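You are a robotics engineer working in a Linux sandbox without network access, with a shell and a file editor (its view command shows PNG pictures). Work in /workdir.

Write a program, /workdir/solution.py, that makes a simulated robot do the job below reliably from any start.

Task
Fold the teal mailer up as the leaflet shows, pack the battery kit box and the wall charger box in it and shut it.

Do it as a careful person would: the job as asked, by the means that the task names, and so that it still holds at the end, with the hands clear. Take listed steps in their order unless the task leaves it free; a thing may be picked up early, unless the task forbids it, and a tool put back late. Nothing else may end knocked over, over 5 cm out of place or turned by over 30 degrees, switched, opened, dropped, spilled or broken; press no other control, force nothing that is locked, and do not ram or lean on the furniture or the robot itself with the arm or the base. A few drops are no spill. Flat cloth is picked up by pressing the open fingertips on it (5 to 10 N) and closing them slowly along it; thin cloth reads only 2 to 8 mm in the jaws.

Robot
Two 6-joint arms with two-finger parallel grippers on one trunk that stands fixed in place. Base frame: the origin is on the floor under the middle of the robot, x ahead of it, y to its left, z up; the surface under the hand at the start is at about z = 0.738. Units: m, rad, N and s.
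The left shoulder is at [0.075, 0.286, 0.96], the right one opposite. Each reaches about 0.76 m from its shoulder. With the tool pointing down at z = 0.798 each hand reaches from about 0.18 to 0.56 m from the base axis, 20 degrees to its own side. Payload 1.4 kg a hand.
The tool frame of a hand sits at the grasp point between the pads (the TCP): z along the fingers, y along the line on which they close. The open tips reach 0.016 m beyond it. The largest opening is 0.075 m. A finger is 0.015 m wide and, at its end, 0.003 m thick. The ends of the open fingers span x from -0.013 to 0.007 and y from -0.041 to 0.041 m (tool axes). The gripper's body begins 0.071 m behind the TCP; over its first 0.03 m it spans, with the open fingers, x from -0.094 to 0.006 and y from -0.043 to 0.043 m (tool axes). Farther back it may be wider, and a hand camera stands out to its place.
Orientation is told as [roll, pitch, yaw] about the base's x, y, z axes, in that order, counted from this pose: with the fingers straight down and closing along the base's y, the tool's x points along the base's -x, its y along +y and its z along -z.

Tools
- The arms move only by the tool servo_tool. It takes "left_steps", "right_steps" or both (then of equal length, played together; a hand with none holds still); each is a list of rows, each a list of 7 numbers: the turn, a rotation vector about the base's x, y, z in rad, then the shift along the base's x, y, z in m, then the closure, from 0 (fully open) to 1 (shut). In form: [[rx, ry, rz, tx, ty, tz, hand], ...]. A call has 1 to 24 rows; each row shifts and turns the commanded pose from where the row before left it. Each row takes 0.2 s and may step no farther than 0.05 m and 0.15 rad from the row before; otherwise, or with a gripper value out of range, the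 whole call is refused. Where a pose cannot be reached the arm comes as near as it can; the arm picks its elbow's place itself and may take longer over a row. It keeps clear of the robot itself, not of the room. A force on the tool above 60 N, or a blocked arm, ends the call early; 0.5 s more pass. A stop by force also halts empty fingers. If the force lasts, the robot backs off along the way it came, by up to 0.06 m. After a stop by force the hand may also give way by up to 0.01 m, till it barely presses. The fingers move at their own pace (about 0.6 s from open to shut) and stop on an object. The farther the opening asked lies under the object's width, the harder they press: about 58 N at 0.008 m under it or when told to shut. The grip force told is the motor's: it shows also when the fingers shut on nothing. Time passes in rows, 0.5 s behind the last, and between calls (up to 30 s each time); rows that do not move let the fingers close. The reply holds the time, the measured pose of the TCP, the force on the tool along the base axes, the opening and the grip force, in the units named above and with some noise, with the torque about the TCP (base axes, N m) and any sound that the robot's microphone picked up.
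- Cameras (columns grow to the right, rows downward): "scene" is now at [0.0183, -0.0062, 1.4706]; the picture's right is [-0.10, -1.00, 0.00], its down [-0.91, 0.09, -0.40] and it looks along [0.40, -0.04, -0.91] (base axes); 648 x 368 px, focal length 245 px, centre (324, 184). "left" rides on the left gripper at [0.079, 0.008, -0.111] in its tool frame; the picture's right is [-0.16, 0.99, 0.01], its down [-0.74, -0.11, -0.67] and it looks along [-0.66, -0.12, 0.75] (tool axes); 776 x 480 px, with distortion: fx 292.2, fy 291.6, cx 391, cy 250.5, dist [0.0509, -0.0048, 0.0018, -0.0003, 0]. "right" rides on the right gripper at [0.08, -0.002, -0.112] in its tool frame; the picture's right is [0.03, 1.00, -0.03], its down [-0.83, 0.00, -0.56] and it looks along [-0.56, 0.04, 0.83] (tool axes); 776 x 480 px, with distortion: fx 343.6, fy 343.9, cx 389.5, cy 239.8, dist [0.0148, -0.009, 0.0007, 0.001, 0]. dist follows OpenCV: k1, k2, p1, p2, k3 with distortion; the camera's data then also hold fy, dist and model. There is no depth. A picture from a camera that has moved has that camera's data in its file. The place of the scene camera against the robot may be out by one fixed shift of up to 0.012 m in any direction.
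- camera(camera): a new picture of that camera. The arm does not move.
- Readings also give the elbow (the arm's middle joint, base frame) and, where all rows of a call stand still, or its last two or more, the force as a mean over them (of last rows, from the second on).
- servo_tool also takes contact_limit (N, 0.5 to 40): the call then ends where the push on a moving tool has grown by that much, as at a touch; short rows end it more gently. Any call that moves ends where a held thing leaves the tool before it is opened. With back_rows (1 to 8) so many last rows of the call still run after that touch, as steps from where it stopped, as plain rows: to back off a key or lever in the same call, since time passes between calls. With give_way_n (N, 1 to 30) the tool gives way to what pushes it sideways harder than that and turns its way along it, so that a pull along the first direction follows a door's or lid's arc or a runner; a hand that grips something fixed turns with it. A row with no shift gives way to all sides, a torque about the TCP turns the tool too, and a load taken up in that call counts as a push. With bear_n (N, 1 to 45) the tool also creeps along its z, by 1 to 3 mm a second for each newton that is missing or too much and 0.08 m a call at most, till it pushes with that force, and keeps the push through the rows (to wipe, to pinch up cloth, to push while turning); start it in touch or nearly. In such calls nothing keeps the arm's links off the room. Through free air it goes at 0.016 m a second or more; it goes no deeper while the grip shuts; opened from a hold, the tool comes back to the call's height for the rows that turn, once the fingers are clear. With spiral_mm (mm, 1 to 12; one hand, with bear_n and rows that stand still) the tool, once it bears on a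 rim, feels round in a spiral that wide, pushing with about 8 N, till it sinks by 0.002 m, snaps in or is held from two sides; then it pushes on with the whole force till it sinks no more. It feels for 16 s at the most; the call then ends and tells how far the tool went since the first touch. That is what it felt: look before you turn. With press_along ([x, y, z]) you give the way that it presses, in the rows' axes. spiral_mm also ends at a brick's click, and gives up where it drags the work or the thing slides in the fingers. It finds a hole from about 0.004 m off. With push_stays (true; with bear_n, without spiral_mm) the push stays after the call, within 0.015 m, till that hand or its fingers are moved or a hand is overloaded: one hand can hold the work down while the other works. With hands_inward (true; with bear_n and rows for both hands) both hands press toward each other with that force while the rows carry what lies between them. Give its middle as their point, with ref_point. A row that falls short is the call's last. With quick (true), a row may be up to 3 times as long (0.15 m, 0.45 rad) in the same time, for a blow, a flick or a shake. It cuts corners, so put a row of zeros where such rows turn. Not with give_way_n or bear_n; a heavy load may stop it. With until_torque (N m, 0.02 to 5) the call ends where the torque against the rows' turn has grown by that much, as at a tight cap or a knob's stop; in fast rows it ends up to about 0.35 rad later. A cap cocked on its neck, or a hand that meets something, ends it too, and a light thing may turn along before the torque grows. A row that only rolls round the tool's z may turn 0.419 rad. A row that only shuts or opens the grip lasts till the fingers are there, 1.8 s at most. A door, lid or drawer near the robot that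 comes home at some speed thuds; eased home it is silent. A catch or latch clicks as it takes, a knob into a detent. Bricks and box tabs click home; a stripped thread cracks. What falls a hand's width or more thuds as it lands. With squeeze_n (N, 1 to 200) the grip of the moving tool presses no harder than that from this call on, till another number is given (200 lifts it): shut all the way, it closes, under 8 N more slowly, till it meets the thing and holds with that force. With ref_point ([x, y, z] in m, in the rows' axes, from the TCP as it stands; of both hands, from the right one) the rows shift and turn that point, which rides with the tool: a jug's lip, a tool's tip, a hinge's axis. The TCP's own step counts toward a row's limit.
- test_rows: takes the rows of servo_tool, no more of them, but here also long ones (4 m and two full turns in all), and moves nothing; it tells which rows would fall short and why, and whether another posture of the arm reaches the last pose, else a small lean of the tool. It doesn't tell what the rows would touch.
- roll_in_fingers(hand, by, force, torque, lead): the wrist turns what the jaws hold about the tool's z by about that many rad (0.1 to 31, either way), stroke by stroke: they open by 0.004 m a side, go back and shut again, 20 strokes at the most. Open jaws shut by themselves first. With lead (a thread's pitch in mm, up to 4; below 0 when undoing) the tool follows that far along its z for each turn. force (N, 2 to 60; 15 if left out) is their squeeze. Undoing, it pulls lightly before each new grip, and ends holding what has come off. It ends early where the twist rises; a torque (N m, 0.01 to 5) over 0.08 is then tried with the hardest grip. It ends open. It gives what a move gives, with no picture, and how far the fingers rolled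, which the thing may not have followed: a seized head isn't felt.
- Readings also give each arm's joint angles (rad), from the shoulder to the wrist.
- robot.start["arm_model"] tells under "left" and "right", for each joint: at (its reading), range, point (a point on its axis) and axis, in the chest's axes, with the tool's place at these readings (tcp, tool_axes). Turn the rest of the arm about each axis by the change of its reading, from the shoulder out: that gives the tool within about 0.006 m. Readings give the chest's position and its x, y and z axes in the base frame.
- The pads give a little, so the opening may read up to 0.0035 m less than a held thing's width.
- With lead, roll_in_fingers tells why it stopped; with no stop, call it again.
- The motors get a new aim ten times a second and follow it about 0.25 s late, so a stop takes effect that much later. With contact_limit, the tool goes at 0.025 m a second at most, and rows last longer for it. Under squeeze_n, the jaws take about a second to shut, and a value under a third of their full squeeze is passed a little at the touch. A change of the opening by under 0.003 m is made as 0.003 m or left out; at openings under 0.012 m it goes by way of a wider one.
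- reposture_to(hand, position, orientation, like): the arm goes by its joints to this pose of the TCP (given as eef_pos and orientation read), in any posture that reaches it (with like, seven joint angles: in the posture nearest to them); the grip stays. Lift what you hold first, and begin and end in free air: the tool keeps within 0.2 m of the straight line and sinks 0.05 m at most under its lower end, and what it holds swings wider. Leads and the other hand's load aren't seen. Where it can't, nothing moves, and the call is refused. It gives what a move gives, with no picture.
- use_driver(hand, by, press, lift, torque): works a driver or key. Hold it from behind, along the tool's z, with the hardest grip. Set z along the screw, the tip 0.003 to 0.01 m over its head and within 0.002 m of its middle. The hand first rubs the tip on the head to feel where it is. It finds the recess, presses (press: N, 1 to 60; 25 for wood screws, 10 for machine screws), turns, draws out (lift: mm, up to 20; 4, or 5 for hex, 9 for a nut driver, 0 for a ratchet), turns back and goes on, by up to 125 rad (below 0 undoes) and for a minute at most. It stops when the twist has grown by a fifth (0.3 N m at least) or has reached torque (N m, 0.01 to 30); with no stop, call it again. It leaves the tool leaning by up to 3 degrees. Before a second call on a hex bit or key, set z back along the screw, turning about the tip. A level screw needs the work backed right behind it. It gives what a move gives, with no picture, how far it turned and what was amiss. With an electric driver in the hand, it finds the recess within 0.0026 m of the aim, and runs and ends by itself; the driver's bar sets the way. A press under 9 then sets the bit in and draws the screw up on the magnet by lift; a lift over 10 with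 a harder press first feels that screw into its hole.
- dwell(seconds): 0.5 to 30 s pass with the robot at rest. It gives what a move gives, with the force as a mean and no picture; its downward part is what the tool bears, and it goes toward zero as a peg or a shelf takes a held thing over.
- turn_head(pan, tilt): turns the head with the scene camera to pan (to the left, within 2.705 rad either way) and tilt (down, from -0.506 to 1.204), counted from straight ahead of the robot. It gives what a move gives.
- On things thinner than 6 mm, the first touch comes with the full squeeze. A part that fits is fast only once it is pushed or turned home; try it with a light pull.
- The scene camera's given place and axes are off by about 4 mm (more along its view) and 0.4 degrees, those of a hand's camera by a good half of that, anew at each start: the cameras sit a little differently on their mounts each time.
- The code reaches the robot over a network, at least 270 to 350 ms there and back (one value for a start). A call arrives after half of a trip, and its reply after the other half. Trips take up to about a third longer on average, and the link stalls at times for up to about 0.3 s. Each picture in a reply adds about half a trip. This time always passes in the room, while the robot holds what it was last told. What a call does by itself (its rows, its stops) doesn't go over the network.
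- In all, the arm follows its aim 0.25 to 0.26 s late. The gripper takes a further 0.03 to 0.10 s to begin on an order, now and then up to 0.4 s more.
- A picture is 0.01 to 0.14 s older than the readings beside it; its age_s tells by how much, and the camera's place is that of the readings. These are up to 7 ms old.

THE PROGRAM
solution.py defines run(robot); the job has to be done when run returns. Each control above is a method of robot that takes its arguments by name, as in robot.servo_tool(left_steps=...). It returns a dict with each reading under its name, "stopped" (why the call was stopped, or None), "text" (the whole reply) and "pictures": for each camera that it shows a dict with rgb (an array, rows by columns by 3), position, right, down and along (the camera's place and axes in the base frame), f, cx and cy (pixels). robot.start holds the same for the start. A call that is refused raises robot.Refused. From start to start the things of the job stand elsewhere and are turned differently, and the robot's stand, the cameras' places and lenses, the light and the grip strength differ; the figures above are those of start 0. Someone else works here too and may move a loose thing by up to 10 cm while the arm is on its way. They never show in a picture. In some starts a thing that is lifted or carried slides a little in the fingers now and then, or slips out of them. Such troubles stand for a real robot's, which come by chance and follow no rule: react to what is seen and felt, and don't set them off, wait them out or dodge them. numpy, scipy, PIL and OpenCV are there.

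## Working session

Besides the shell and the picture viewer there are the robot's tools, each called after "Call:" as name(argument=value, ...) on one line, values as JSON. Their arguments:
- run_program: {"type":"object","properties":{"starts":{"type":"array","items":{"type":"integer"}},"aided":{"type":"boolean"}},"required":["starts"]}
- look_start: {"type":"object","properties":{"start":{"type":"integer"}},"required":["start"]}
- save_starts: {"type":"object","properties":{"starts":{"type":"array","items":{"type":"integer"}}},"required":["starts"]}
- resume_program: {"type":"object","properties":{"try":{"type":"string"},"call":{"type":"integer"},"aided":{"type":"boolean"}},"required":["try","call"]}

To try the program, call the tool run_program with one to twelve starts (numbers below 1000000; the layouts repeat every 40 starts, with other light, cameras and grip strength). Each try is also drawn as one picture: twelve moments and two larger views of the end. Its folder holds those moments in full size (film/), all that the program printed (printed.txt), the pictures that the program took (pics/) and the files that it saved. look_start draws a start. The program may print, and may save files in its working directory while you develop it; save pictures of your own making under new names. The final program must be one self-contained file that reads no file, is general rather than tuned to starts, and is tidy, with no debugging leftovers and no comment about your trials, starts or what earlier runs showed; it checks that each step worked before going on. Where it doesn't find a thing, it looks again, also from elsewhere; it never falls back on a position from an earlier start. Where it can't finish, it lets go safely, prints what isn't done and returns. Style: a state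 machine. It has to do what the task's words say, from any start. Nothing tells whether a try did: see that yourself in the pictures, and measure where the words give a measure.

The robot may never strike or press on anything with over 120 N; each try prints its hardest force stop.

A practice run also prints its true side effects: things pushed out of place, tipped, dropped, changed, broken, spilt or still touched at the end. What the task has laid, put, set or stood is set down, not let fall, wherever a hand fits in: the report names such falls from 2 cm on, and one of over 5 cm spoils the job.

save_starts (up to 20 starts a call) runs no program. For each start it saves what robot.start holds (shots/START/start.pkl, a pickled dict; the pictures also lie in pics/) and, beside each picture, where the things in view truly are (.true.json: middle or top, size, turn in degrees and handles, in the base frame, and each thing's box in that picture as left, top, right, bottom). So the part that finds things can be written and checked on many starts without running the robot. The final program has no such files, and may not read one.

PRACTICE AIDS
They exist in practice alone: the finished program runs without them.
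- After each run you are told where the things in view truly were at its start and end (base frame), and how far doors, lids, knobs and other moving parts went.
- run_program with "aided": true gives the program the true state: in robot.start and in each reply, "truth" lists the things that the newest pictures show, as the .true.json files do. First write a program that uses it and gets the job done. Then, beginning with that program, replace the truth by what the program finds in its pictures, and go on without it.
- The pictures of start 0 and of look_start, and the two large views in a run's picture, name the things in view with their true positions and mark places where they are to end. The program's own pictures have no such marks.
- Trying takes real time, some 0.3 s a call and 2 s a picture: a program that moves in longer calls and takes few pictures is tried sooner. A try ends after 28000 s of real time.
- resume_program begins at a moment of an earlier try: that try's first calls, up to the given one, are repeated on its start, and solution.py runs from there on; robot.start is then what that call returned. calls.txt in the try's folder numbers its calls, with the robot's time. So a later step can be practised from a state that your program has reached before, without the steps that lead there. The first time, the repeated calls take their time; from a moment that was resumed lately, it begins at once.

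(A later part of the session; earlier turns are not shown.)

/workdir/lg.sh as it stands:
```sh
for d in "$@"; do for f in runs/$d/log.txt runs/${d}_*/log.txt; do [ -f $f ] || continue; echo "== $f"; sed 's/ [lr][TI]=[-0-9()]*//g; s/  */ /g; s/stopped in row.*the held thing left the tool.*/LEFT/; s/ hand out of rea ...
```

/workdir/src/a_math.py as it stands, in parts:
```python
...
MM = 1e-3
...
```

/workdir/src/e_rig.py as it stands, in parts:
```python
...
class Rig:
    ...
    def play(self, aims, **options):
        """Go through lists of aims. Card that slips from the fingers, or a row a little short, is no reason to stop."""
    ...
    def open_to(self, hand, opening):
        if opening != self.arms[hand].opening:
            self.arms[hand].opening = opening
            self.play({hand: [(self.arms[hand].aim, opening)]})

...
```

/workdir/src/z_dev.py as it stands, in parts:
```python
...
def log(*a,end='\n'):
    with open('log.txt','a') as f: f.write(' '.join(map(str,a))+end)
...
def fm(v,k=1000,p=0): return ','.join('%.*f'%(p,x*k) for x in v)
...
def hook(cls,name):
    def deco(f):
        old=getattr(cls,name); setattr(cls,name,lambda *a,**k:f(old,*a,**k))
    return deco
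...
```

```bash
cd /workdir && cat src/z_dev.py; cat exp/w4.py; cat mk.sh
```

```text
import pickle, time, os, traceback, glob, hashlib
np.set_printoptions(precision=1, suppress=True, linewidth=200)
TRUE={n:'teal mailer '+{'front':'front wall','back':'back wall','flap':'tuck flap'}.get(n,n.replace('wing','lid wing').replace('outer','outer wall').replace('inner','inner wall').replace('top','wall top')) for n in PANELS if n!='base'}
SHORT={n:{'lid':'lid','flap':'flap'}.get(n,''.join(w[0] if w in HANDS else w[0].upper() for w in n.split())) for n in TRUE}
def log(*a,end='\n'):
    with open('log.txt','a') as f: f.write(' '.join(map(str,a))+end)
def key_of(r): return hashlib.md5(repr([r.get(k) for k in ('left_eef_pos','right_eef_pos','left_joint angles','right_joint angles','left_force')]).encode()).hexdigest()[:8]
class Spy:
    def __init__(s, robot, n=0):
        s.r=robot; s.n=n; s.start=robot.start; s.Refused=robot.Refused; s.truth={}; s.note(robot.start); s.last=robot.start; s.t=0
    def note(s, r):
        for t in r.get('truth') or []: s.truth[t['name']]=t; t['n']=s.n
        s.t=r.get('time_s',0)
    def __getattr__(s, name):
        f=getattr(s.r,name)
        def g(**k):
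            s.n+=1; r=f(**k); s.last=r
            if name=='camera': s.note(r)
            for l in r['text'].split('\n'):
                if not any(l.startswith(p) for p in ('left_','right_','time_s','chest','head pan','left joints','right joints','taken','stops so far')): log('   [%d] %s'%(s.n,l[:110]))
            return r
        return g
def plain(o):
    if isinstance(o,Spy): return None
    if isinstance(o,Counter): return o
    if isinstance(o,dict): return {k:plain(v) for k,v in o.items()}
    if isinstance(o,list): return [plain(v) for v in o]
    if isinstance(o,View): return ('__view__',o.name,dict(rgb=o.rgb,f=o.focal[0],fy=o.focal[1],cx=o.centre[0]+.5,cy=o.centre[1]+.5,dist=o.dist,position=o.pose[:3,3],right=o.pose[:3,0],down=o.pose[:3,1],along=o.pose[:3,2]),o.cov,np.packbits(o.free))
    if type(o).__name__ in ('Job','Rig','Arm','Planner','Mailer','Carton','Table'): return ('__obj__',type(o).__name__,plain(o.__dict__))
    return o
def rich(o):
    if isinstance(o,Counter): return o
    if isinstance(o,dict): return {k:rich(v) for k,v in o.items()}
    if isinstance(o,list): return [rich(v) for v in o]
    if isinstance(o,tuple) and o and isinstance(o[0],str):
        if o[0]=='__obj__':
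            c=globals()[o[1]]; x=c.__new__(c); x.__dict__.update(rich(o[2])); return Mailer(x.place,x.angles) if c is Mailer else x
        if o[0]=='__view__':
            v=View(o[1],o[2]); v.cov=o[3]; v.free=np.unpackbits(o[4])[:v.free.size].reshape(v.free.shape); return v
    return o
def load(path,robot=None):
    n,st=pickle.load(open(path,'rb')); job=rich(st)
    job.arms=job.planner.arms=job.rig.arms; job.things=job.planner.things
    job.rig.robot=Spy(robot,n) if robot else None
    job.__dict__.setdefault('clicked',set()); job.__dict__.setdefault('latching',set()); job.__dict__.setdefault('holder',None); job.__dict__.setdefault('folder','left'); job.__dict__.setdefault('filled',False); job.__dict__.setdefault('leeway',0.005)
    if job.table and not isinstance(job.table.__dict__.get('snags'),dict): job.table.snags={True:Counter(),False:Counter()}
    return job
def ck(run,n=9999): return load([f for f in sorted(glob.glob('/workdir/runs/%s/ck_*.pkl'%(run+'*'*(len(run)==3)))) if int(f[-9:-5])<=n][-1])
def fm(v,k=1000,p=0): return ','.join('%.*f'%(p,x*k) for x in v)
def told(paths): return ' '.join("%s%s%s"%(p.hand[0], str(np.round(p.values).astype(int).tolist()).replace(' ',''), " ".join("%s%d@%d" % (n, l.max() / MM, l.argmax()) for n, l in zip("RMTDO", p.lacks.T) if l.max() > 0.003)) for p in paths)
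def hook(cls,name):
    def deco(f):
        old=getattr(cls,name); setattr(cls,name,lambda *a,**k:f(old,*a,**k))
    return deco
@hook(Picks,'__init__')
def _(old,s,*a): old(s,*a); Picks.last=s
@hook(Path,'__init__')
def _(old,s,*a): old(s,*a); s.values=Picks.last.values
def instrument(job):
    S=job.rig.robot; G=globals(); G['print']=log; tr=track_mailer
    def track(views,states):
        t0=time.process_time(); seen=tr(views,states); before,expected=states[0],states[-1]; m=seen.mailer; T={n:S.truth[t]['now'] for n,t in TRUE.items() if t in S.truth and S.truth[t]['n']>S.n-3}
        pickle.dump(plain(dict(views=views,states=list(states),true=T)),open('sight_%04d.pkl'%S.n,'wb'))
        log(' %d saw %.2f'%(S.n,seen.share()),'@%s/%.1f'%(fm(m.place[:2,3]),m.heading/DEG) if np.linalg.norm((spot_of(m)-spot_of(before))*[1,1,.1])>.003 else '','tilt%.1f'%(np.arccos(m.place[2,2])/DEG) if m.place[2,2]<.9997 else '',
            *['%s=%.0f%s'%(SHORT[n],a,'(%.0f)'%T[n] if abs(T.get(n,a)-a)>3 else '') for n,a in m.angles.items() if abs(a-before.angles[n])>4 or abs(a-expected.angles[n])>8 or abs(T.get(n,a)-a)>6],'%.0fs'%(time.process_time()-t0))
        return seen
    G['track_mailer']=track
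    @hook(Worker,'plan')
    def _(old,s,*c,**k):
        t=time.process_time(); name=next(iter(c[0].values())).func.__name__; lim=k.pop('limit',None); p=old(s,*c,limit=9,**k); l=s.planner.lacks_of(p); b=l[-len(p[0].stops):]
        if name not in ('watch','look_at','shift_carton') or l.max()>0.004: log('%d PLAN'%S.n,name,told(p),'B%d@%d'%(b.max()/MM,b.argmax()) if b.max()>.003 else '','%.0fs'%(time.process_time()-t))
        if l.max()>(lim or old.__kwdefaults__['limit']): raise Cramped("there is no room for a motion")
        return p
    @hook(Rig,'move')
    def _(old,s,paths,**k):
        if STEP and WATCH[0]<=S.n<WATCH[1] and len(next(iter(paths.values())))>1:
            for i in range(len(next(iter(paths.values())))): s.move({h:p[i:i+1] for h,p in paths.items()},**k)
            return
        try: old(s,paths,**k)
        finally:
            B=inv(job.mailer.lying().place)
            with open('moves.txt','a') as f: f.write('%d'%S.n+''.join(' |%s %s e%s F%s p%s w%.1f q%.2f'%(h[0],fm((B@a.tip)[:3,3]),fm(B[:3,:3]@gap(a.goal,a.tip)[0],p=1),fm(B[:3,:3]@a.force,1),fm(B[:3,:3]@a.push,1),a.width*1000,a.q[2]) for h,a in s.arms.items() if h in paths or np.any(a.push))+'\n')
        if WATCH[0]<=S.n<WATCH[1]:
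            for c in WATCH[2:]: s.look(c)
            t=S.truth.get('teal mailer back wall'); log('   %d true'%S.n,'@%s/%.0f'%(fm(t['pivot']),np.arctan2(t['axis'][0],-t['axis'][1])/DEG) if t and t['n']>S.n-3 else '',*['%s=%.0f'%(SHORT[n],S.truth[t]['now']) for n,t in TRUE.items() if t in S.truth and S.truth[t]['n']>S.n-3 and abs(S.truth[t]['now']-job.mailer.angles[n])>3])
    @hook(Worker,'spot_cartons')
    def _(old,s,*a):
        was=dict(s.things); r=old(s,*a)
        for c in s.cartons:
            if c.name not in was or np.linalg.norm(gap(c.place,was[c.name].place)[0])>0.006 or abs(np.sin(c.heading-was[c.name].heading))>0.1: log('  box',c.name[0],fm(c.place[:2,3]),'%.0f'%(c.heading/DEG),'was %s %.0f'%(fm(was[c.name].place[:2,3]),was[c.name].heading/DEG) if c.name in was else '')
        return r
    @hook(Arm,'calibrate')
    def _(old,s,*a): s.fit=old(s,*a)
    @hook(Worker,'calibrate')
    def _(old,s):
        old(s); log('cal',*[np.round(a.fit,1) for a in s.arms.values()])
WATCH=(0,0); UNTIL=lambda job:False; SETUP=lambda job:None
def run(robot):
    if robot.start.get('time_s',9)>1:
        f=glob.glob('/workdir/runs/%s/ck_%04d*.pkl'%FROM) or glob.glob('/workdir/runs/%s*/ck_%04d*.pkl'%FROM)
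        job=load(f[-1],robot); log('resumed',f[-1])
    else: job=Job(Spy(robot))
    instrument(job); S=job.rig.robot; saved=S.n; t0=time.time(); r0=job.tries['recovering']
    try:
        SETUP(job)
        while job.state!='done' and not UNTIL(job) and job.tries['recovering']<r0+MOST:
            job.step()
            if S.n>saved:
                saved=S.n; pickle.dump((S.n,plain(job)),open('ck_%04d_.pkl'%S.n,'wb'))
    except Exception: log(traceback.format_exc()[-900:])
    log('END',job.state,S.n,'real %.0f cpu %.0f'%(time.time()-t0,time.process_time()))
MOST=4; STEP=False
MOST=1; STEP=True; WATCH=(449,466,'scene'); UNTIL=lambda job: job.rig.robot.n>FROM[1]+5
@hook(Rig,'send')
def _(old,s,*a,**k):
    r=old(s,*a,**k)
    out=[]
    for qs in ([x.q for x in s.arms.values()],[x.goal_q for x in s.arms.values()]):
        A,B=[x.balls(q,x.width/MM) for x,q in zip(s.arms.values(),qs)]
        d=np.linalg.norm(A[:,None,:3]-B[None,:,:3],axis=2)-A[:,3:]-B[:,3]; i,j=np.unravel_index(d.argmin(),d.shape)
        out+=['%.0f'%(d.min()/MM),i-len(A),j-len(B)]
    if s.robot.n>448: log('   %d true gap'%s.robot.n,*out,'dq',(100*(s.arms['right'].q-s.arms['right'].goal_q)).round(0))
    return r
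cat src/[a-y]_*.py src/z_dev.py $1 > solution.py; [ -n "$2" ] && echo "FROM=('$2',$3)" >> solution.py; python3 -m py_compile solution.py
```

```bash
cd /workdir && grep -n "\[5[01]" runs/186_start141/log.txt; awk '$1>=481 && $1<=540' runs/186_start141/moves.txt | cut -c1-200; cat > exp/w5.py <<'E'
MOST=1; UNTIL=lambda job: job.rig.robot.n>FROM[1]+5
@hook(Rig,'send')
def _(old,s,aims,**k):
    r=old(s,aims,**k)
    for h in aims:
        a=s.arms[h]
        if len(aims[h])<6: log('   %d %s rows%d op%.1f w%.1f g%.1f F%s'%(s.robot.n,h[0],len(aims[h]),aims[h][-1][1],a.width/MM,a.grip,fm(a.force,1)),k or '')
    return r
E
sh mk.sh exp/w5.py 186_start141 481
```

```text
43:   [510] heard: crack
44:   [510] stopped in row 4 (right hand): the held thing left the tool; the commanded pose is now the measured one
486 |r -45,-440,38 e-2.9,0.6,-1.5 F1,-1,1 p0,0,0 w74.8 q2.29
489 |r -44,-439,6 e-2.7,0.9,-1.6 F-1,-1,2 p0,0,0 w74.8 q2.32
526 |r -41,-438,57 e0.6,1.9,-0.9 F-1,-0,-4 p0,0,0 w42.1 q2.25
531 |r 1,36,28 e-0.9,-0.5,5.4 F-0,-0,-0 p0,0,0 w42.1 q0.98
533 |r 2,38,9 e-0.2,1.1,-0.1 F-1,-1,0 p0,0,0 w42.1 q0.98
535 |r 6,40,104 e4.0,2.9,3.2 F1,0,-2 p0,0,0 w57.1 q0.79
```

Call:
resume_program(try="186_start141", call=481, aided=true)

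```text
start 141: the program ran to its end; ended at 1253 s after 43 calls; force stops 0; side effects: none; picture: runs/187_start141/film.png
truly, at the start (base frame, m): teal mailer middle [0.416, 0.169, 0.746], turned -80.0 degrees; battery kit box middle [0.618, -0.127, 0.754], turned -136.0 degrees; teal mailer inside top [0.42, 0.17, 0.747], turned -80.0 degrees; wall charger box middle [0.44, -0.171, 0.758], turned 89.0 degrees; teal mailer front wall middle [0.317, 0.151, 0.746], turned to 0.0 degrees (shut 90.0, open 0.0); teal mailer right front ear middle [0.342, 0.018, 0.746], turned to -0.0 degrees (shut 90.0, open 0.0); teal mailer left front ear middle [0.293, 0.284, 0.746], turned to -0.0 degrees (shut 90.0, open 0.0); teal mailer right outer wall middle [0.442, 0.029, 0.746], turned to 0.0 degrees (shut 90.0, open 0.0); teal mailer left outer wall middle [0.39, 0.31, 0.746], turned to 0.0 degrees (shut 90.0, open 0.0); teal mailer right wall top middle [0.449, -0.009, 0.746], turned to 0.0 degrees (shut 90.0, open 0.0); teal mailer back wall middle [0.515, 0.188, 0.746], turned to -0.0 degrees (shut 90.0, open 0.0); teal mailer left wall top middle [0.383, 0.347, 0.746], turned to 0.0 degrees (shut 90.0, open 0.0); teal mailer right inner wall middle [0.456, -0.045, 0.746], turned to 0.0 degrees (shut 90.0, open 0.0); teal mailer right back ear middle [0.539, 0.055, 0.746], turned to 0.0 degrees (shut 90.0, open 0.0); teal mailer left inner wall middle [0.376, 0.384, 0.746], turned to 0.0 degrees (shut 90.0, open 0.0); lens ring middle [0.595, -0.409, 0.76], turned -79.0 degrees
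truly, at the end (base frame, m): teal mailer middle [0.424, 0.077, 0.746], turned -87.0 degrees; battery kit box middle [0.373, -0.463, 0.754], turned 90.0 degrees; teal mailer inside top [0.428, 0.077, 0.747], turned -87.0 degrees; wall charger box middle [0.424, 0.114, 0.761], turned 4.0 degrees; teal mailer right wall top middle [0.431, -0.028, 0.815], turned to 93.6 degrees (shut 90.0, open 0.0); teal mailer lid middle [0.493, 0.081, 0.88], turned to 0.1 degrees (shut 90.0, open 0.0); teal mailer right lid wing middle [0.498, -0.042, 0.881], turned to 4.6 degrees (shut 90.0, open 0.0); teal mailer tuck flap middle [0.494, 0.081, 0.976], turned to -0.0 degrees (shut 90.0, open 0.0); teal mailer right front ear middle [0.394, -0.03, 0.78], turned to 89.6 degrees (shut 90.0, open 0.0); teal mailer right inner wall middle [0.43, -0.024, 0.781], turned to 85.8 degrees (shut 90.0, open 0.0); teal mailer right outer wall middle [0.431, -0.031, 0.781], turned to 89.6 degrees (shut 90.0, open 0.0); teal mailer front wall middle [0.357, 0.073, 0.78], turned to 89.2 degrees (shut 90.0, open 0.0); teal mailer right back ear middle [0.467, -0.026, 0.78], turned to 89.6 degrees (shut 90.0, open 0.0); teal mailer back wall middle [0.491, 0.081, 0.781], turned to 89.1 degrees (shut 90.0, open 0.0); teal mailer left wall top middle [0.418, 0.182, 0.815], turned to 94.0 degrees (shut 90.0, open 0.0); teal mailer left lid wing middle [0.485, 0.204, 0.881], turned to 1.3 degrees (shut 90.0, open 0.0)
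truly, parts that move: teal mailer front wall turns from 90 (shut) to 0 (open) degrees: 0 at the start, 0 to 147.6 on the way, 89.2 at the end; teal mailer right front ear turns from 90 (shut) to 0 (open) degrees: -0 at the start, -24.8 to 158.3 on the way, 89.6 at the end; teal mailer left front ear turns from 90 (shut) to 0 (open) degrees: -0 at the start, -24.8 to 157.9 on the way, 89.6 at the end; teal mailer right outer wall turns from 90 (shut) to 0 (open) degrees: 0 at the start, -1.2 to 90.4 on the way, 89.6 at the end; teal mailer left outer wall turns from 90 (shut) to 0 (open) degrees: 0 at the start, -2.1 to 92.2 on the way, 89.6 at the end; teal mailer right wall top turns from 90 (shut) to 0 (open) degrees: 0 at the start, -0.4 to 94.2 on the way, 93.6 at the end; teal mailer back wall turns from 90 (shut) to 0 (open) degrees: -0 at the start, -0 to 147.7 on the way, 89.1 at the end; teal mailer left wall top turns from 90 (shut) to 0 (open) degrees: 0 at the start, -0.4 to 94.7 on the way, 94 at the end
```

```bash
cd /workdir && cat runs/187*/log.txt | cut -c1-160
```

```text
resumed /workdir/runs/186_start141/ck_0481_.pkl
   483 r rows1 op75.0 w74.8 g0.1 F-4,-2,-2 
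   486 r rows2 op75.0 w74.8 g0.1 F1,-1,1 
   487 r rows1 op75.0 w74.8 g0.0 F3,-0,-1 
   488 r rows1 op75.0 w74.8 g0.0 F0,0,0 
   489 r rows1 op75.0 w74.8 g0.0 F-3,-0,1 
   490 r rows3 op75.0 w74.8 g0.0 F-0,-1,2 
   491 r rows1 op75.0 w74.8 g0.0 F-0,-0,-2 
   492 r rows1 op75.0 w74.8 g0.0 F1,-1,-2 
   493 r rows1 op75.0 w74.8 g0.1 F1,0,1 
   494 r rows1 op57.2 w56.8 g0.1 F0,0,1 
   495 r rows4 op52.7 w52.8 g0.1 F0,-0,1 {'squeeze_n': 6}
   496 r rows1 op56.5 w56.8 g0.0 F-0,-0,1 
   497 r rows4 op52.0 w50.8 g0.1 F0,-0,1 {'squeeze_n': 6}
   498 r rows1 op55.8 w55.8 g0.0 F-0,0,1 
   499 r rows4 op51.3 w52.8 g0.0 F0,-0,0 {'squeeze_n': 6}
   500 r rows1 op55.1 w55.8 g0.0 F0,0,1 
   501 r rows4 op50.6 w49.8 g0.1 F0,-0,0 {'squeeze_n': 6}
   502 r rows1 op54.4 w54.8 g0.0 F-0,0,0 
   503 r rows4 op49.9 w49.0 g0.6 F0,-0,0 {'squeeze_n': 6}
   504 r rows1 op53.7 w54.0 g0.1 F0,0,1 
   505 r rows4 op49.2 w48.7 g1.9 F-0,-0,0 {'squeeze_n': 6}
   506 r rows1 op53.0 w52.7 g0.1 F0,-0,1 
   507 r rows4 op48.5 w47.8 g9.0 F-0,0,0 {'squeeze_n': 6}
   508 r rows5 op48.5 w47.8 g9.1 F-0,-0,-3 
   510 r rows1 op48.5 w47.8 g8.8 F-1,-3,-2 
   511 r rows1 op48.5 w47.8 g9.4 F1,1,-2 
   512 r rows1 op48.5 w47.8 g8.6 F0,0,-1 
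   515 r rows1 op48.5 w47.8 g9.3 F-3,-5,0 
   516 r rows1 op48.5 w47.8 g8.5 F-2,-3,-2 
   517 r rows1 op48.5 w47.8 g8.5 F2,2,-2 
   518 r rows2 op48.5 w47.8 g8.4 F0,-0,2 
   519 r rows1 op57.2 w56.8 g0.0 F1,0,1 
   521 r rows1 op0.0 w0.0 g38.3 F1,1,-1 
END clear 524 real 68 cpu 4
```

```bash
cd /workdir && cat > exp/w6.py <<'E'
MOST=1; UNTIL=lambda job: job.rig.robot.n>FROM[1]+5
@hook(Rig,'clasp')
def _(old,s,hand,width):
    a=s.arms[hand]
    def go(d,rows=1,**k):
        w=a.width/MM; a.opening=w+d; s.play({hand:[(a.aim,a.opening)]*rows},**k)
        log('%+.1f>%+.1f w%.1f g%.1f |'%(d,a.width/MM-w,a.width/MM,a.grip),end=' ')
    s.open_to(hand,68)
    for sq in (200,6,10):
        log('\nfree sq',sq)
        for d in (-4,3,-3.4,3.4,-3.6,3.6,-4.4,4.6,-3,3,-5,6): go(d,1 if sq==200 else 3,squeeze_n=sq)
    for sq in (6,200):
        s.open_to(hand,62); s.open_to(hand,width+6); log('\ntouch sq',sq)
        for k in range(12):
            go(-4 if sq==200 else -6,1 if sq==200 else 4,squeeze_n=sq)
            if a.grip>(4.5 if sq==6 else 40): break
            go(3 if sq==200 else 5)
    raise KeyError
E
sh mk.sh exp/w6.py 186_start141 481
```

```text
(no output)
```

Call:
resume_program(try="186_start141", call=481, aided=true)

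```text
start 141: the program ran to its end; ended at 1330 s after 95 calls; force stops 0; side effects: post charger broken; the hand isn't clear of post charger; picture: runs/188_start141/film.png
truly, at the start (base frame, m): teal mailer middle [0.416, 0.169, 0.746], turned -80.0 degrees; battery kit box middle [0.618, -0.127, 0.754], turned -136.0 degrees; teal mailer inside top [0.42, 0.17, 0.747], turned -80.0 degrees; wall charger box middle [0.44, -0.171, 0.758], turned 89.0 degrees; teal mailer front wall middle [0.317, 0.151, 0.746], turned to 0.0 degrees (shut 90.0, open 0.0); teal mailer right front ear middle [0.342, 0.018, 0.746], turned to -0.0 degrees (shut 90.0, open 0.0); teal mailer left front ear middle [0.293, 0.284, 0.746], turned to -0.0 degrees (shut 90.0, open 0.0); teal mailer right outer wall middle [0.442, 0.029, 0.746], turned to 0.0 degrees (shut 90.0, open 0.0); teal mailer left outer wall middle [0.39, 0.31, 0.746], turned to 0.0 degrees (shut 90.0, open 0.0); teal mailer right wall top middle [0.449, -0.009, 0.746], turned to 0.0 degrees (shut 90.0, open 0.0); teal mailer back wall middle [0.515, 0.188, 0.746], turned to -0.0 degrees (shut 90.0, open 0.0); teal mailer left wall top middle [0.383, 0.347, 0.746], turned to 0.0 degrees (shut 90.0, open 0.0); teal mailer right inner wall middle [0.456, -0.045, 0.746], turned to 0.0 degrees (shut 90.0, open 0.0); teal mailer right back ear middle [0.539, 0.055, 0.746], turned to 0.0 degrees (shut 90.0, open 0.0); teal mailer left inner wall middle [0.376, 0.384, 0.746], turned to 0.0 degrees (shut 90.0, open 0.0); lens ring middle [0.595, -0.409, 0.76], turned -79.0 degrees
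truly, at the end (base frame, m): teal mailer middle [0.424, 0.077, 0.746], turned -87.0 degrees; battery kit box middle [0.373, -0.463, 0.754], turned 90.0 degrees; teal mailer inside top [0.428, 0.078, 0.747], turned -87.0 degrees; wall charger box middle [0.411, -0.366, 0.758], turned 1.0 degrees; camera module middle [0.583, -0.347, 0.762], turned -79.0 degrees; lens ring middle [0.595, -0.409, 0.76], turned -79.0 degrees; vibration motor middle [0.632, -0.34, 0.762], turned -79.0 degrees; sim reader middle [0.642, -0.398, 0.762], turned -79.0 degrees; yellow cloth middle [0.299, 0.618, 0.763], its own corners [[0.374, 0.656, 0.751], [0.345, 0.582, 0.747], [0.224, 0.572, 0.745], [0.227, 0.714, 0.747]], 29% lying open; parts carrier middle [0.649, -0.374, 0.753], turned -79.0 degrees; loudspeaker middle [0.653, -0.454, 0.762], turned -79.0 degrees; charging port board middle [0.695, -0.317, 0.762], turned -79.0 degrees; logic board middle [0.685, -0.266, 0.762], turned -79.0 degrees; phone battery pack middle [0.706, -0.38, 0.763], turned -79.0 degrees; charging coil middle [0.721, -0.458, 0.76], turned -79.0 degrees; teal mailer right outer wall middle [0.431, -0.031, 0.781], turned to 89.6 degrees (shut 90.0, open 0.0)
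truly, parts that move: teal mailer front wall turns from 90 (shut) to 0 (open) degrees: 0 at the start, 0 to 89.1 on the way, 89.1 at the end; teal mailer right front ear turns from 90 (shut) to 0 (open) degrees: -0 at the start, -0 to 89.6 on the way, 89.6 at the end; teal mailer left front ear turns from 90 (shut) to 0 (open) degrees: -0 at the start, -0 to 89.6 on the way, 89.6 at the end; teal mailer right outer wall turns from 90 (shut) to 0 (open) degrees: 0 at the start, 0 to 89.6 on the way, 89.6 at the end; teal mailer left outer wall turns from 90 (shut) to 0 (open) degrees: 0 at the start, 0 to 89.6 on the way, 89.6 at the end; teal mailer right wall top turns from 90 (shut) to 0 (open) degrees: 0 at the start, 0 to 93.6 on the way, 93.6 at the end; teal mailer back wall turns from 90 (shut) to 0 (open) degrees: -0 at the start, -0 to 89.1 on the way, 89.1 at the end; teal mailer left wall top turns from 90 (shut) to 0 (open) degrees: 0 at the start, 0 to 94 on the way, 94 at the end
```

```bash
cd /workdir && grep -v "^ *File\|^    [a-z~^]" runs/188*/log.txt | cut -c1-900 | head -20; sh lg.sh 186_start143 | cut -c1-200
```

```text
resumed /workdir/runs/186_start141/ck_0481_.pkl

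free sq 200
-4.0>-4.0 w63.8 g0.1 | +3.0>+3.0 w66.8 g0.0 | -3.4>-3.0 w63.8 g0.1 | +3.4>+3.0 w66.8 g0.1 | -3.6>-4.0 w62.8 g0.1 | +3.6>+4.0 w66.8 g0.1 | -4.4>-4.0 w62.8 g0.1 | +4.6>+5.0 w67.8 g0.1 | -3.0>-3.0 w64.8 g0.0 | +3.0>+3.0 w67.8 g0.1 | -5.0>-5.0 w62.8 g0.0 | +6.0>+6.0 w68.8 g0.0 | 
free sq 6
-4.0>-4.0 w64.8 g0.0 | +3.0>+3.0 w67.8 g0.0 | -3.4>-3.0 w64.8 g0.0 | +3.4>+3.0 w67.8 g0.0 | -3.6>-3.0 w64.8 g0.0 | +3.6>+4.0 w68.8 g0.1 | -4.4>-4.0 w64.8 g0.0 | +4.6>+5.0 w69.8 g0.0 | -3.0>-3.0 w66.8 g0.0 | +3.0>+3.0 w69.8 g0.0 | -5.0>-6.0 w63.8 g0.0 | +6.0>+6.0 w69.8 g0.0 | 
free sq 10
-4.0>-4.0 w65.8 g0.1 | +3.0>+3.0 w68.8 g0.0 | -3.4>-3.0 w65.8 g0.1 | +3.4>+3.0 w68.8 g0.2 | -3.6>-3.0 w65.8 g0.1 | +3.6>+4.0 w69.8 g0.0 | -4.4>-4.0 w65.8 g0.1 | +4.6>+5.0 w70.8 g0.0 | -3.0>-4.0 w66.8 g0.0 | +3.0>+3.0 w69.8 g0.0 | -5.0>-6.0 w63.8 g0.0 | +6.0>+6.0 w69.8 g0.1 | 
touch sq 6
-6.0>-6.0 w50.8 g0.3 | +5.0>+5.0 w55.8 g0.1 | -6.0>-6.0 w49.8 g0.1 | +5.0>+5.0 w54.8 g0.2 | -6.0>-5.8 w49.0 g0.5 | +5.0>+4.9 w53.9 g0.0 | -6.0>-5.4 w48.5 g3.1 | +5.0>+5.0 w53.5 g0.0 |    [536] heard: crack
   [536] stopped in row 4 (right hand): the held thing left the tool; the commanded pose is now the measured one
-6.0>-5.6 w47.9 g0.0 | +5.0>+5.0 w52.9 g0.1 | -6.0>-5.9 w47.0 g0.1 | +5.0>+5.0 w52.0 g0.0 | -6.0>-5.6 w46.4 g0.1 | +5.0>+5.0 w51.4 g0.0 | -6.0>-6.0 w45.4 g0.1 | +5.0>+5.0 w50.4 g0.1 | -6.0>-6.0 w44.4 g0.0 | +5.0>+5.0 w49.4 g0.1 | -6.0>-6.0 w43.4 g0.0 | +5.0>+5.0 w48.4 g0.1 | -6.0>-6.4 w42.0 g9.5 | 
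touch sq 200
-4.0>-4.0 w52.0 g0.0 | +3.0>+3.0 w55.0 g0.1 | -4.0>-4.0 w51.0 g0.0 | +3.0>+3.0 w54.0 g0.0 | -4.0>-4.0 w50.0 g0.1 | +3.0>+3.0 w53.0 g0.1 | -4.0>-4.0 w49.0 g0.0 | +3.0>+3.0 w52.0 g0.1 | -4.0>-4.0 w48.0 g0.1 | +3.0>+3.0 w51.0 g0.1 | -4.0>-4.0 w47.0 g0.1 | +3.0>+3.0 w50.0 g0.2 | -4.0>-4.0 w46.0 g0.1 | +3.0>+3.0 w49.0 g0.1 | -4.0>-4.0 w45.0 g0.0 | +3.0>+3.0 w48.0 g0.1 | -4.0>-4.0 w44.0 g0.1 | +3.0>+3.0 w47.0 g0.1 | -4.0>-3.9 w43.1 g0.3 | +3.0>+3.0 w46.1 g0.0 |    [572] stopped in row 1 (right hand): the held thing left the tool; the commanded pose is now the measured one
-4.0>-3.7 w42.4 g0.1 | +3.0>+3.0 w45.4 g0.1 | -4.0>-4.0 w41.4 g0.1 | +3.0>+3.0 w44.4 g0.0 | lution.py", line 2748, in step
                 ~~~~~~~~~~~~~~~~~~~~~~~~~^^
                                                          ~^^^^^^^^^^^^
KeyError

END pack 576 real 104 cpu 3
== runs/186_start143/log.txt

 box b 307,-3 82 
 box w 633,56 -152 
82 PLAN draw_carton l[45]
85 PLAN draw_carton l[49]
88 PLAN draw_carton l[49]
 box w 536,151 -151 was 543,146 -152
!! clear: the mailer has been moved > 0.90 @313,341/0.7
 box w 534,147 -150 was 537,153 30 > 0.92
 box w 406,-423 148 was 400,-420 -30
206 PLAN drag l[30,5] r[-46,-8] > 0.97 @368,145/5.8
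224 PLAN drag l[30,5] r[30,5] > 0.97
241 PLAN drag l[30,5] r[30,5] > 0.97
258 PLAN drag l[30,5] r[30,5] > 0.97
274 PLAN drag l[30,5] r[30,5] > 0.97
327 PLAN lift_front r[76,107,18] l[108,73,67,4,22] > 0.97 @350,143/6.3 B=1
346 PLAN lift_ear r[-83,1] l[-12,35,45,26,12] > 0.97 @352,140/6.1 rFE=17
364 PLAN drag l[30,5] r[30,5] > 0.96 @362,80/6.4
381 PLAN drag l[30,5] r[30,5] > 0.94 @383,95/13.8
398 PLAN lift_front r[109,13] l[106,47,86,-3,7] > 0.94 @386,93/16.4 tilt5.5 B=7
415 PLAN drag l[30,5] r[30,5] > 0.95 @384,107/11.8 tilt5.8
432 PLAN raise_front r[62,73,25,-20,-20] l[106,69,81,1,18] > 0.97 @393,100/10.2 tilt11.2 F=42 B=14
450 PLAN hold_base r[5,-1,63,24,-20] > 0.96 tilt12.0
459 PLAN hold_base l[5,1,63,25,-20] > 0.96 tilt12.9
468 PLAN hold_base l[5,1,63,25,-20] > 0.97 tilt13.4
477 PLAN hold_base l[5,1,63,25,-20] > 0.96 tilt13.9
486 PLAN hold_base l[5,2,64,25,-20] > 0.96 tilt14.2
495 PLAN hold_base l[5,1,64,25,-19] > 0.96 tilt13.2
Not done: laying the base flat did not work, so the mailer is not folded, packed and shut.
END done 508 real 1254 cpu 110
```

View /workdir/runs/186_start143/film.png

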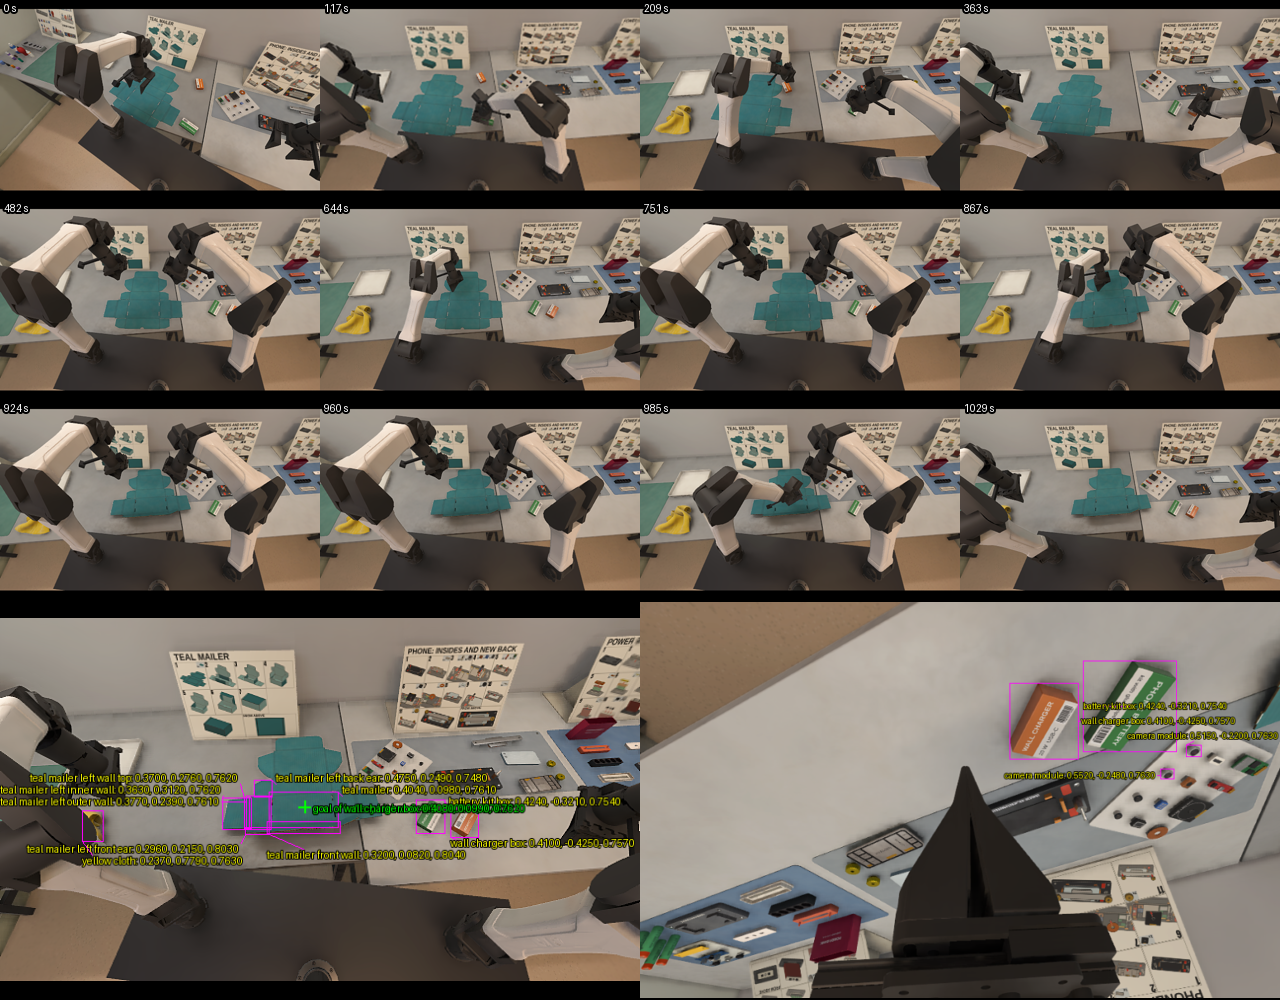

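```bash
cd /workdir && grep -l "squeeze_n" exp/* | tr '\n' ' '; for f in $(grep -l "squeeze_n" exp/* | grep -v w6); do grep -H "squeeze_n" $f | grep -v "squeeze_n=200\b" | cut -c1-210 | head -2; done | tail -14; grep -l "crack" runs/*/log.txt | tr '\n' ' '
```

```text
exp/e17.py exp/e18.py exp/e19.py exp/e20.py exp/sq_sol.py exp/w6.py exp/e17.py:    go('shut',104,25,3,0,0,squeeze_n=12)
exp/e17.py:    go('sq20',104.9,26,0,0,0,squeeze_n=20)
exp/e18.py:    go('shut',104,25,3,0,0,squeeze_n=8)
exp/e18.py:    go('soft',104.9,18,0,0,-15,squeeze_n=20)
exp/e20.py:    st('sq',still*3,squeeze_n=4)
exp/sq_sol.py:    for s in (30,15,8,4,2): tell(s,go(0,squeeze_n=s))
runs/093_start23/log.txt runs/109_start23/log.txt runs/162_start84/log.txt runs/186_start141/log.txt runs/188_start141/log.txt 
```

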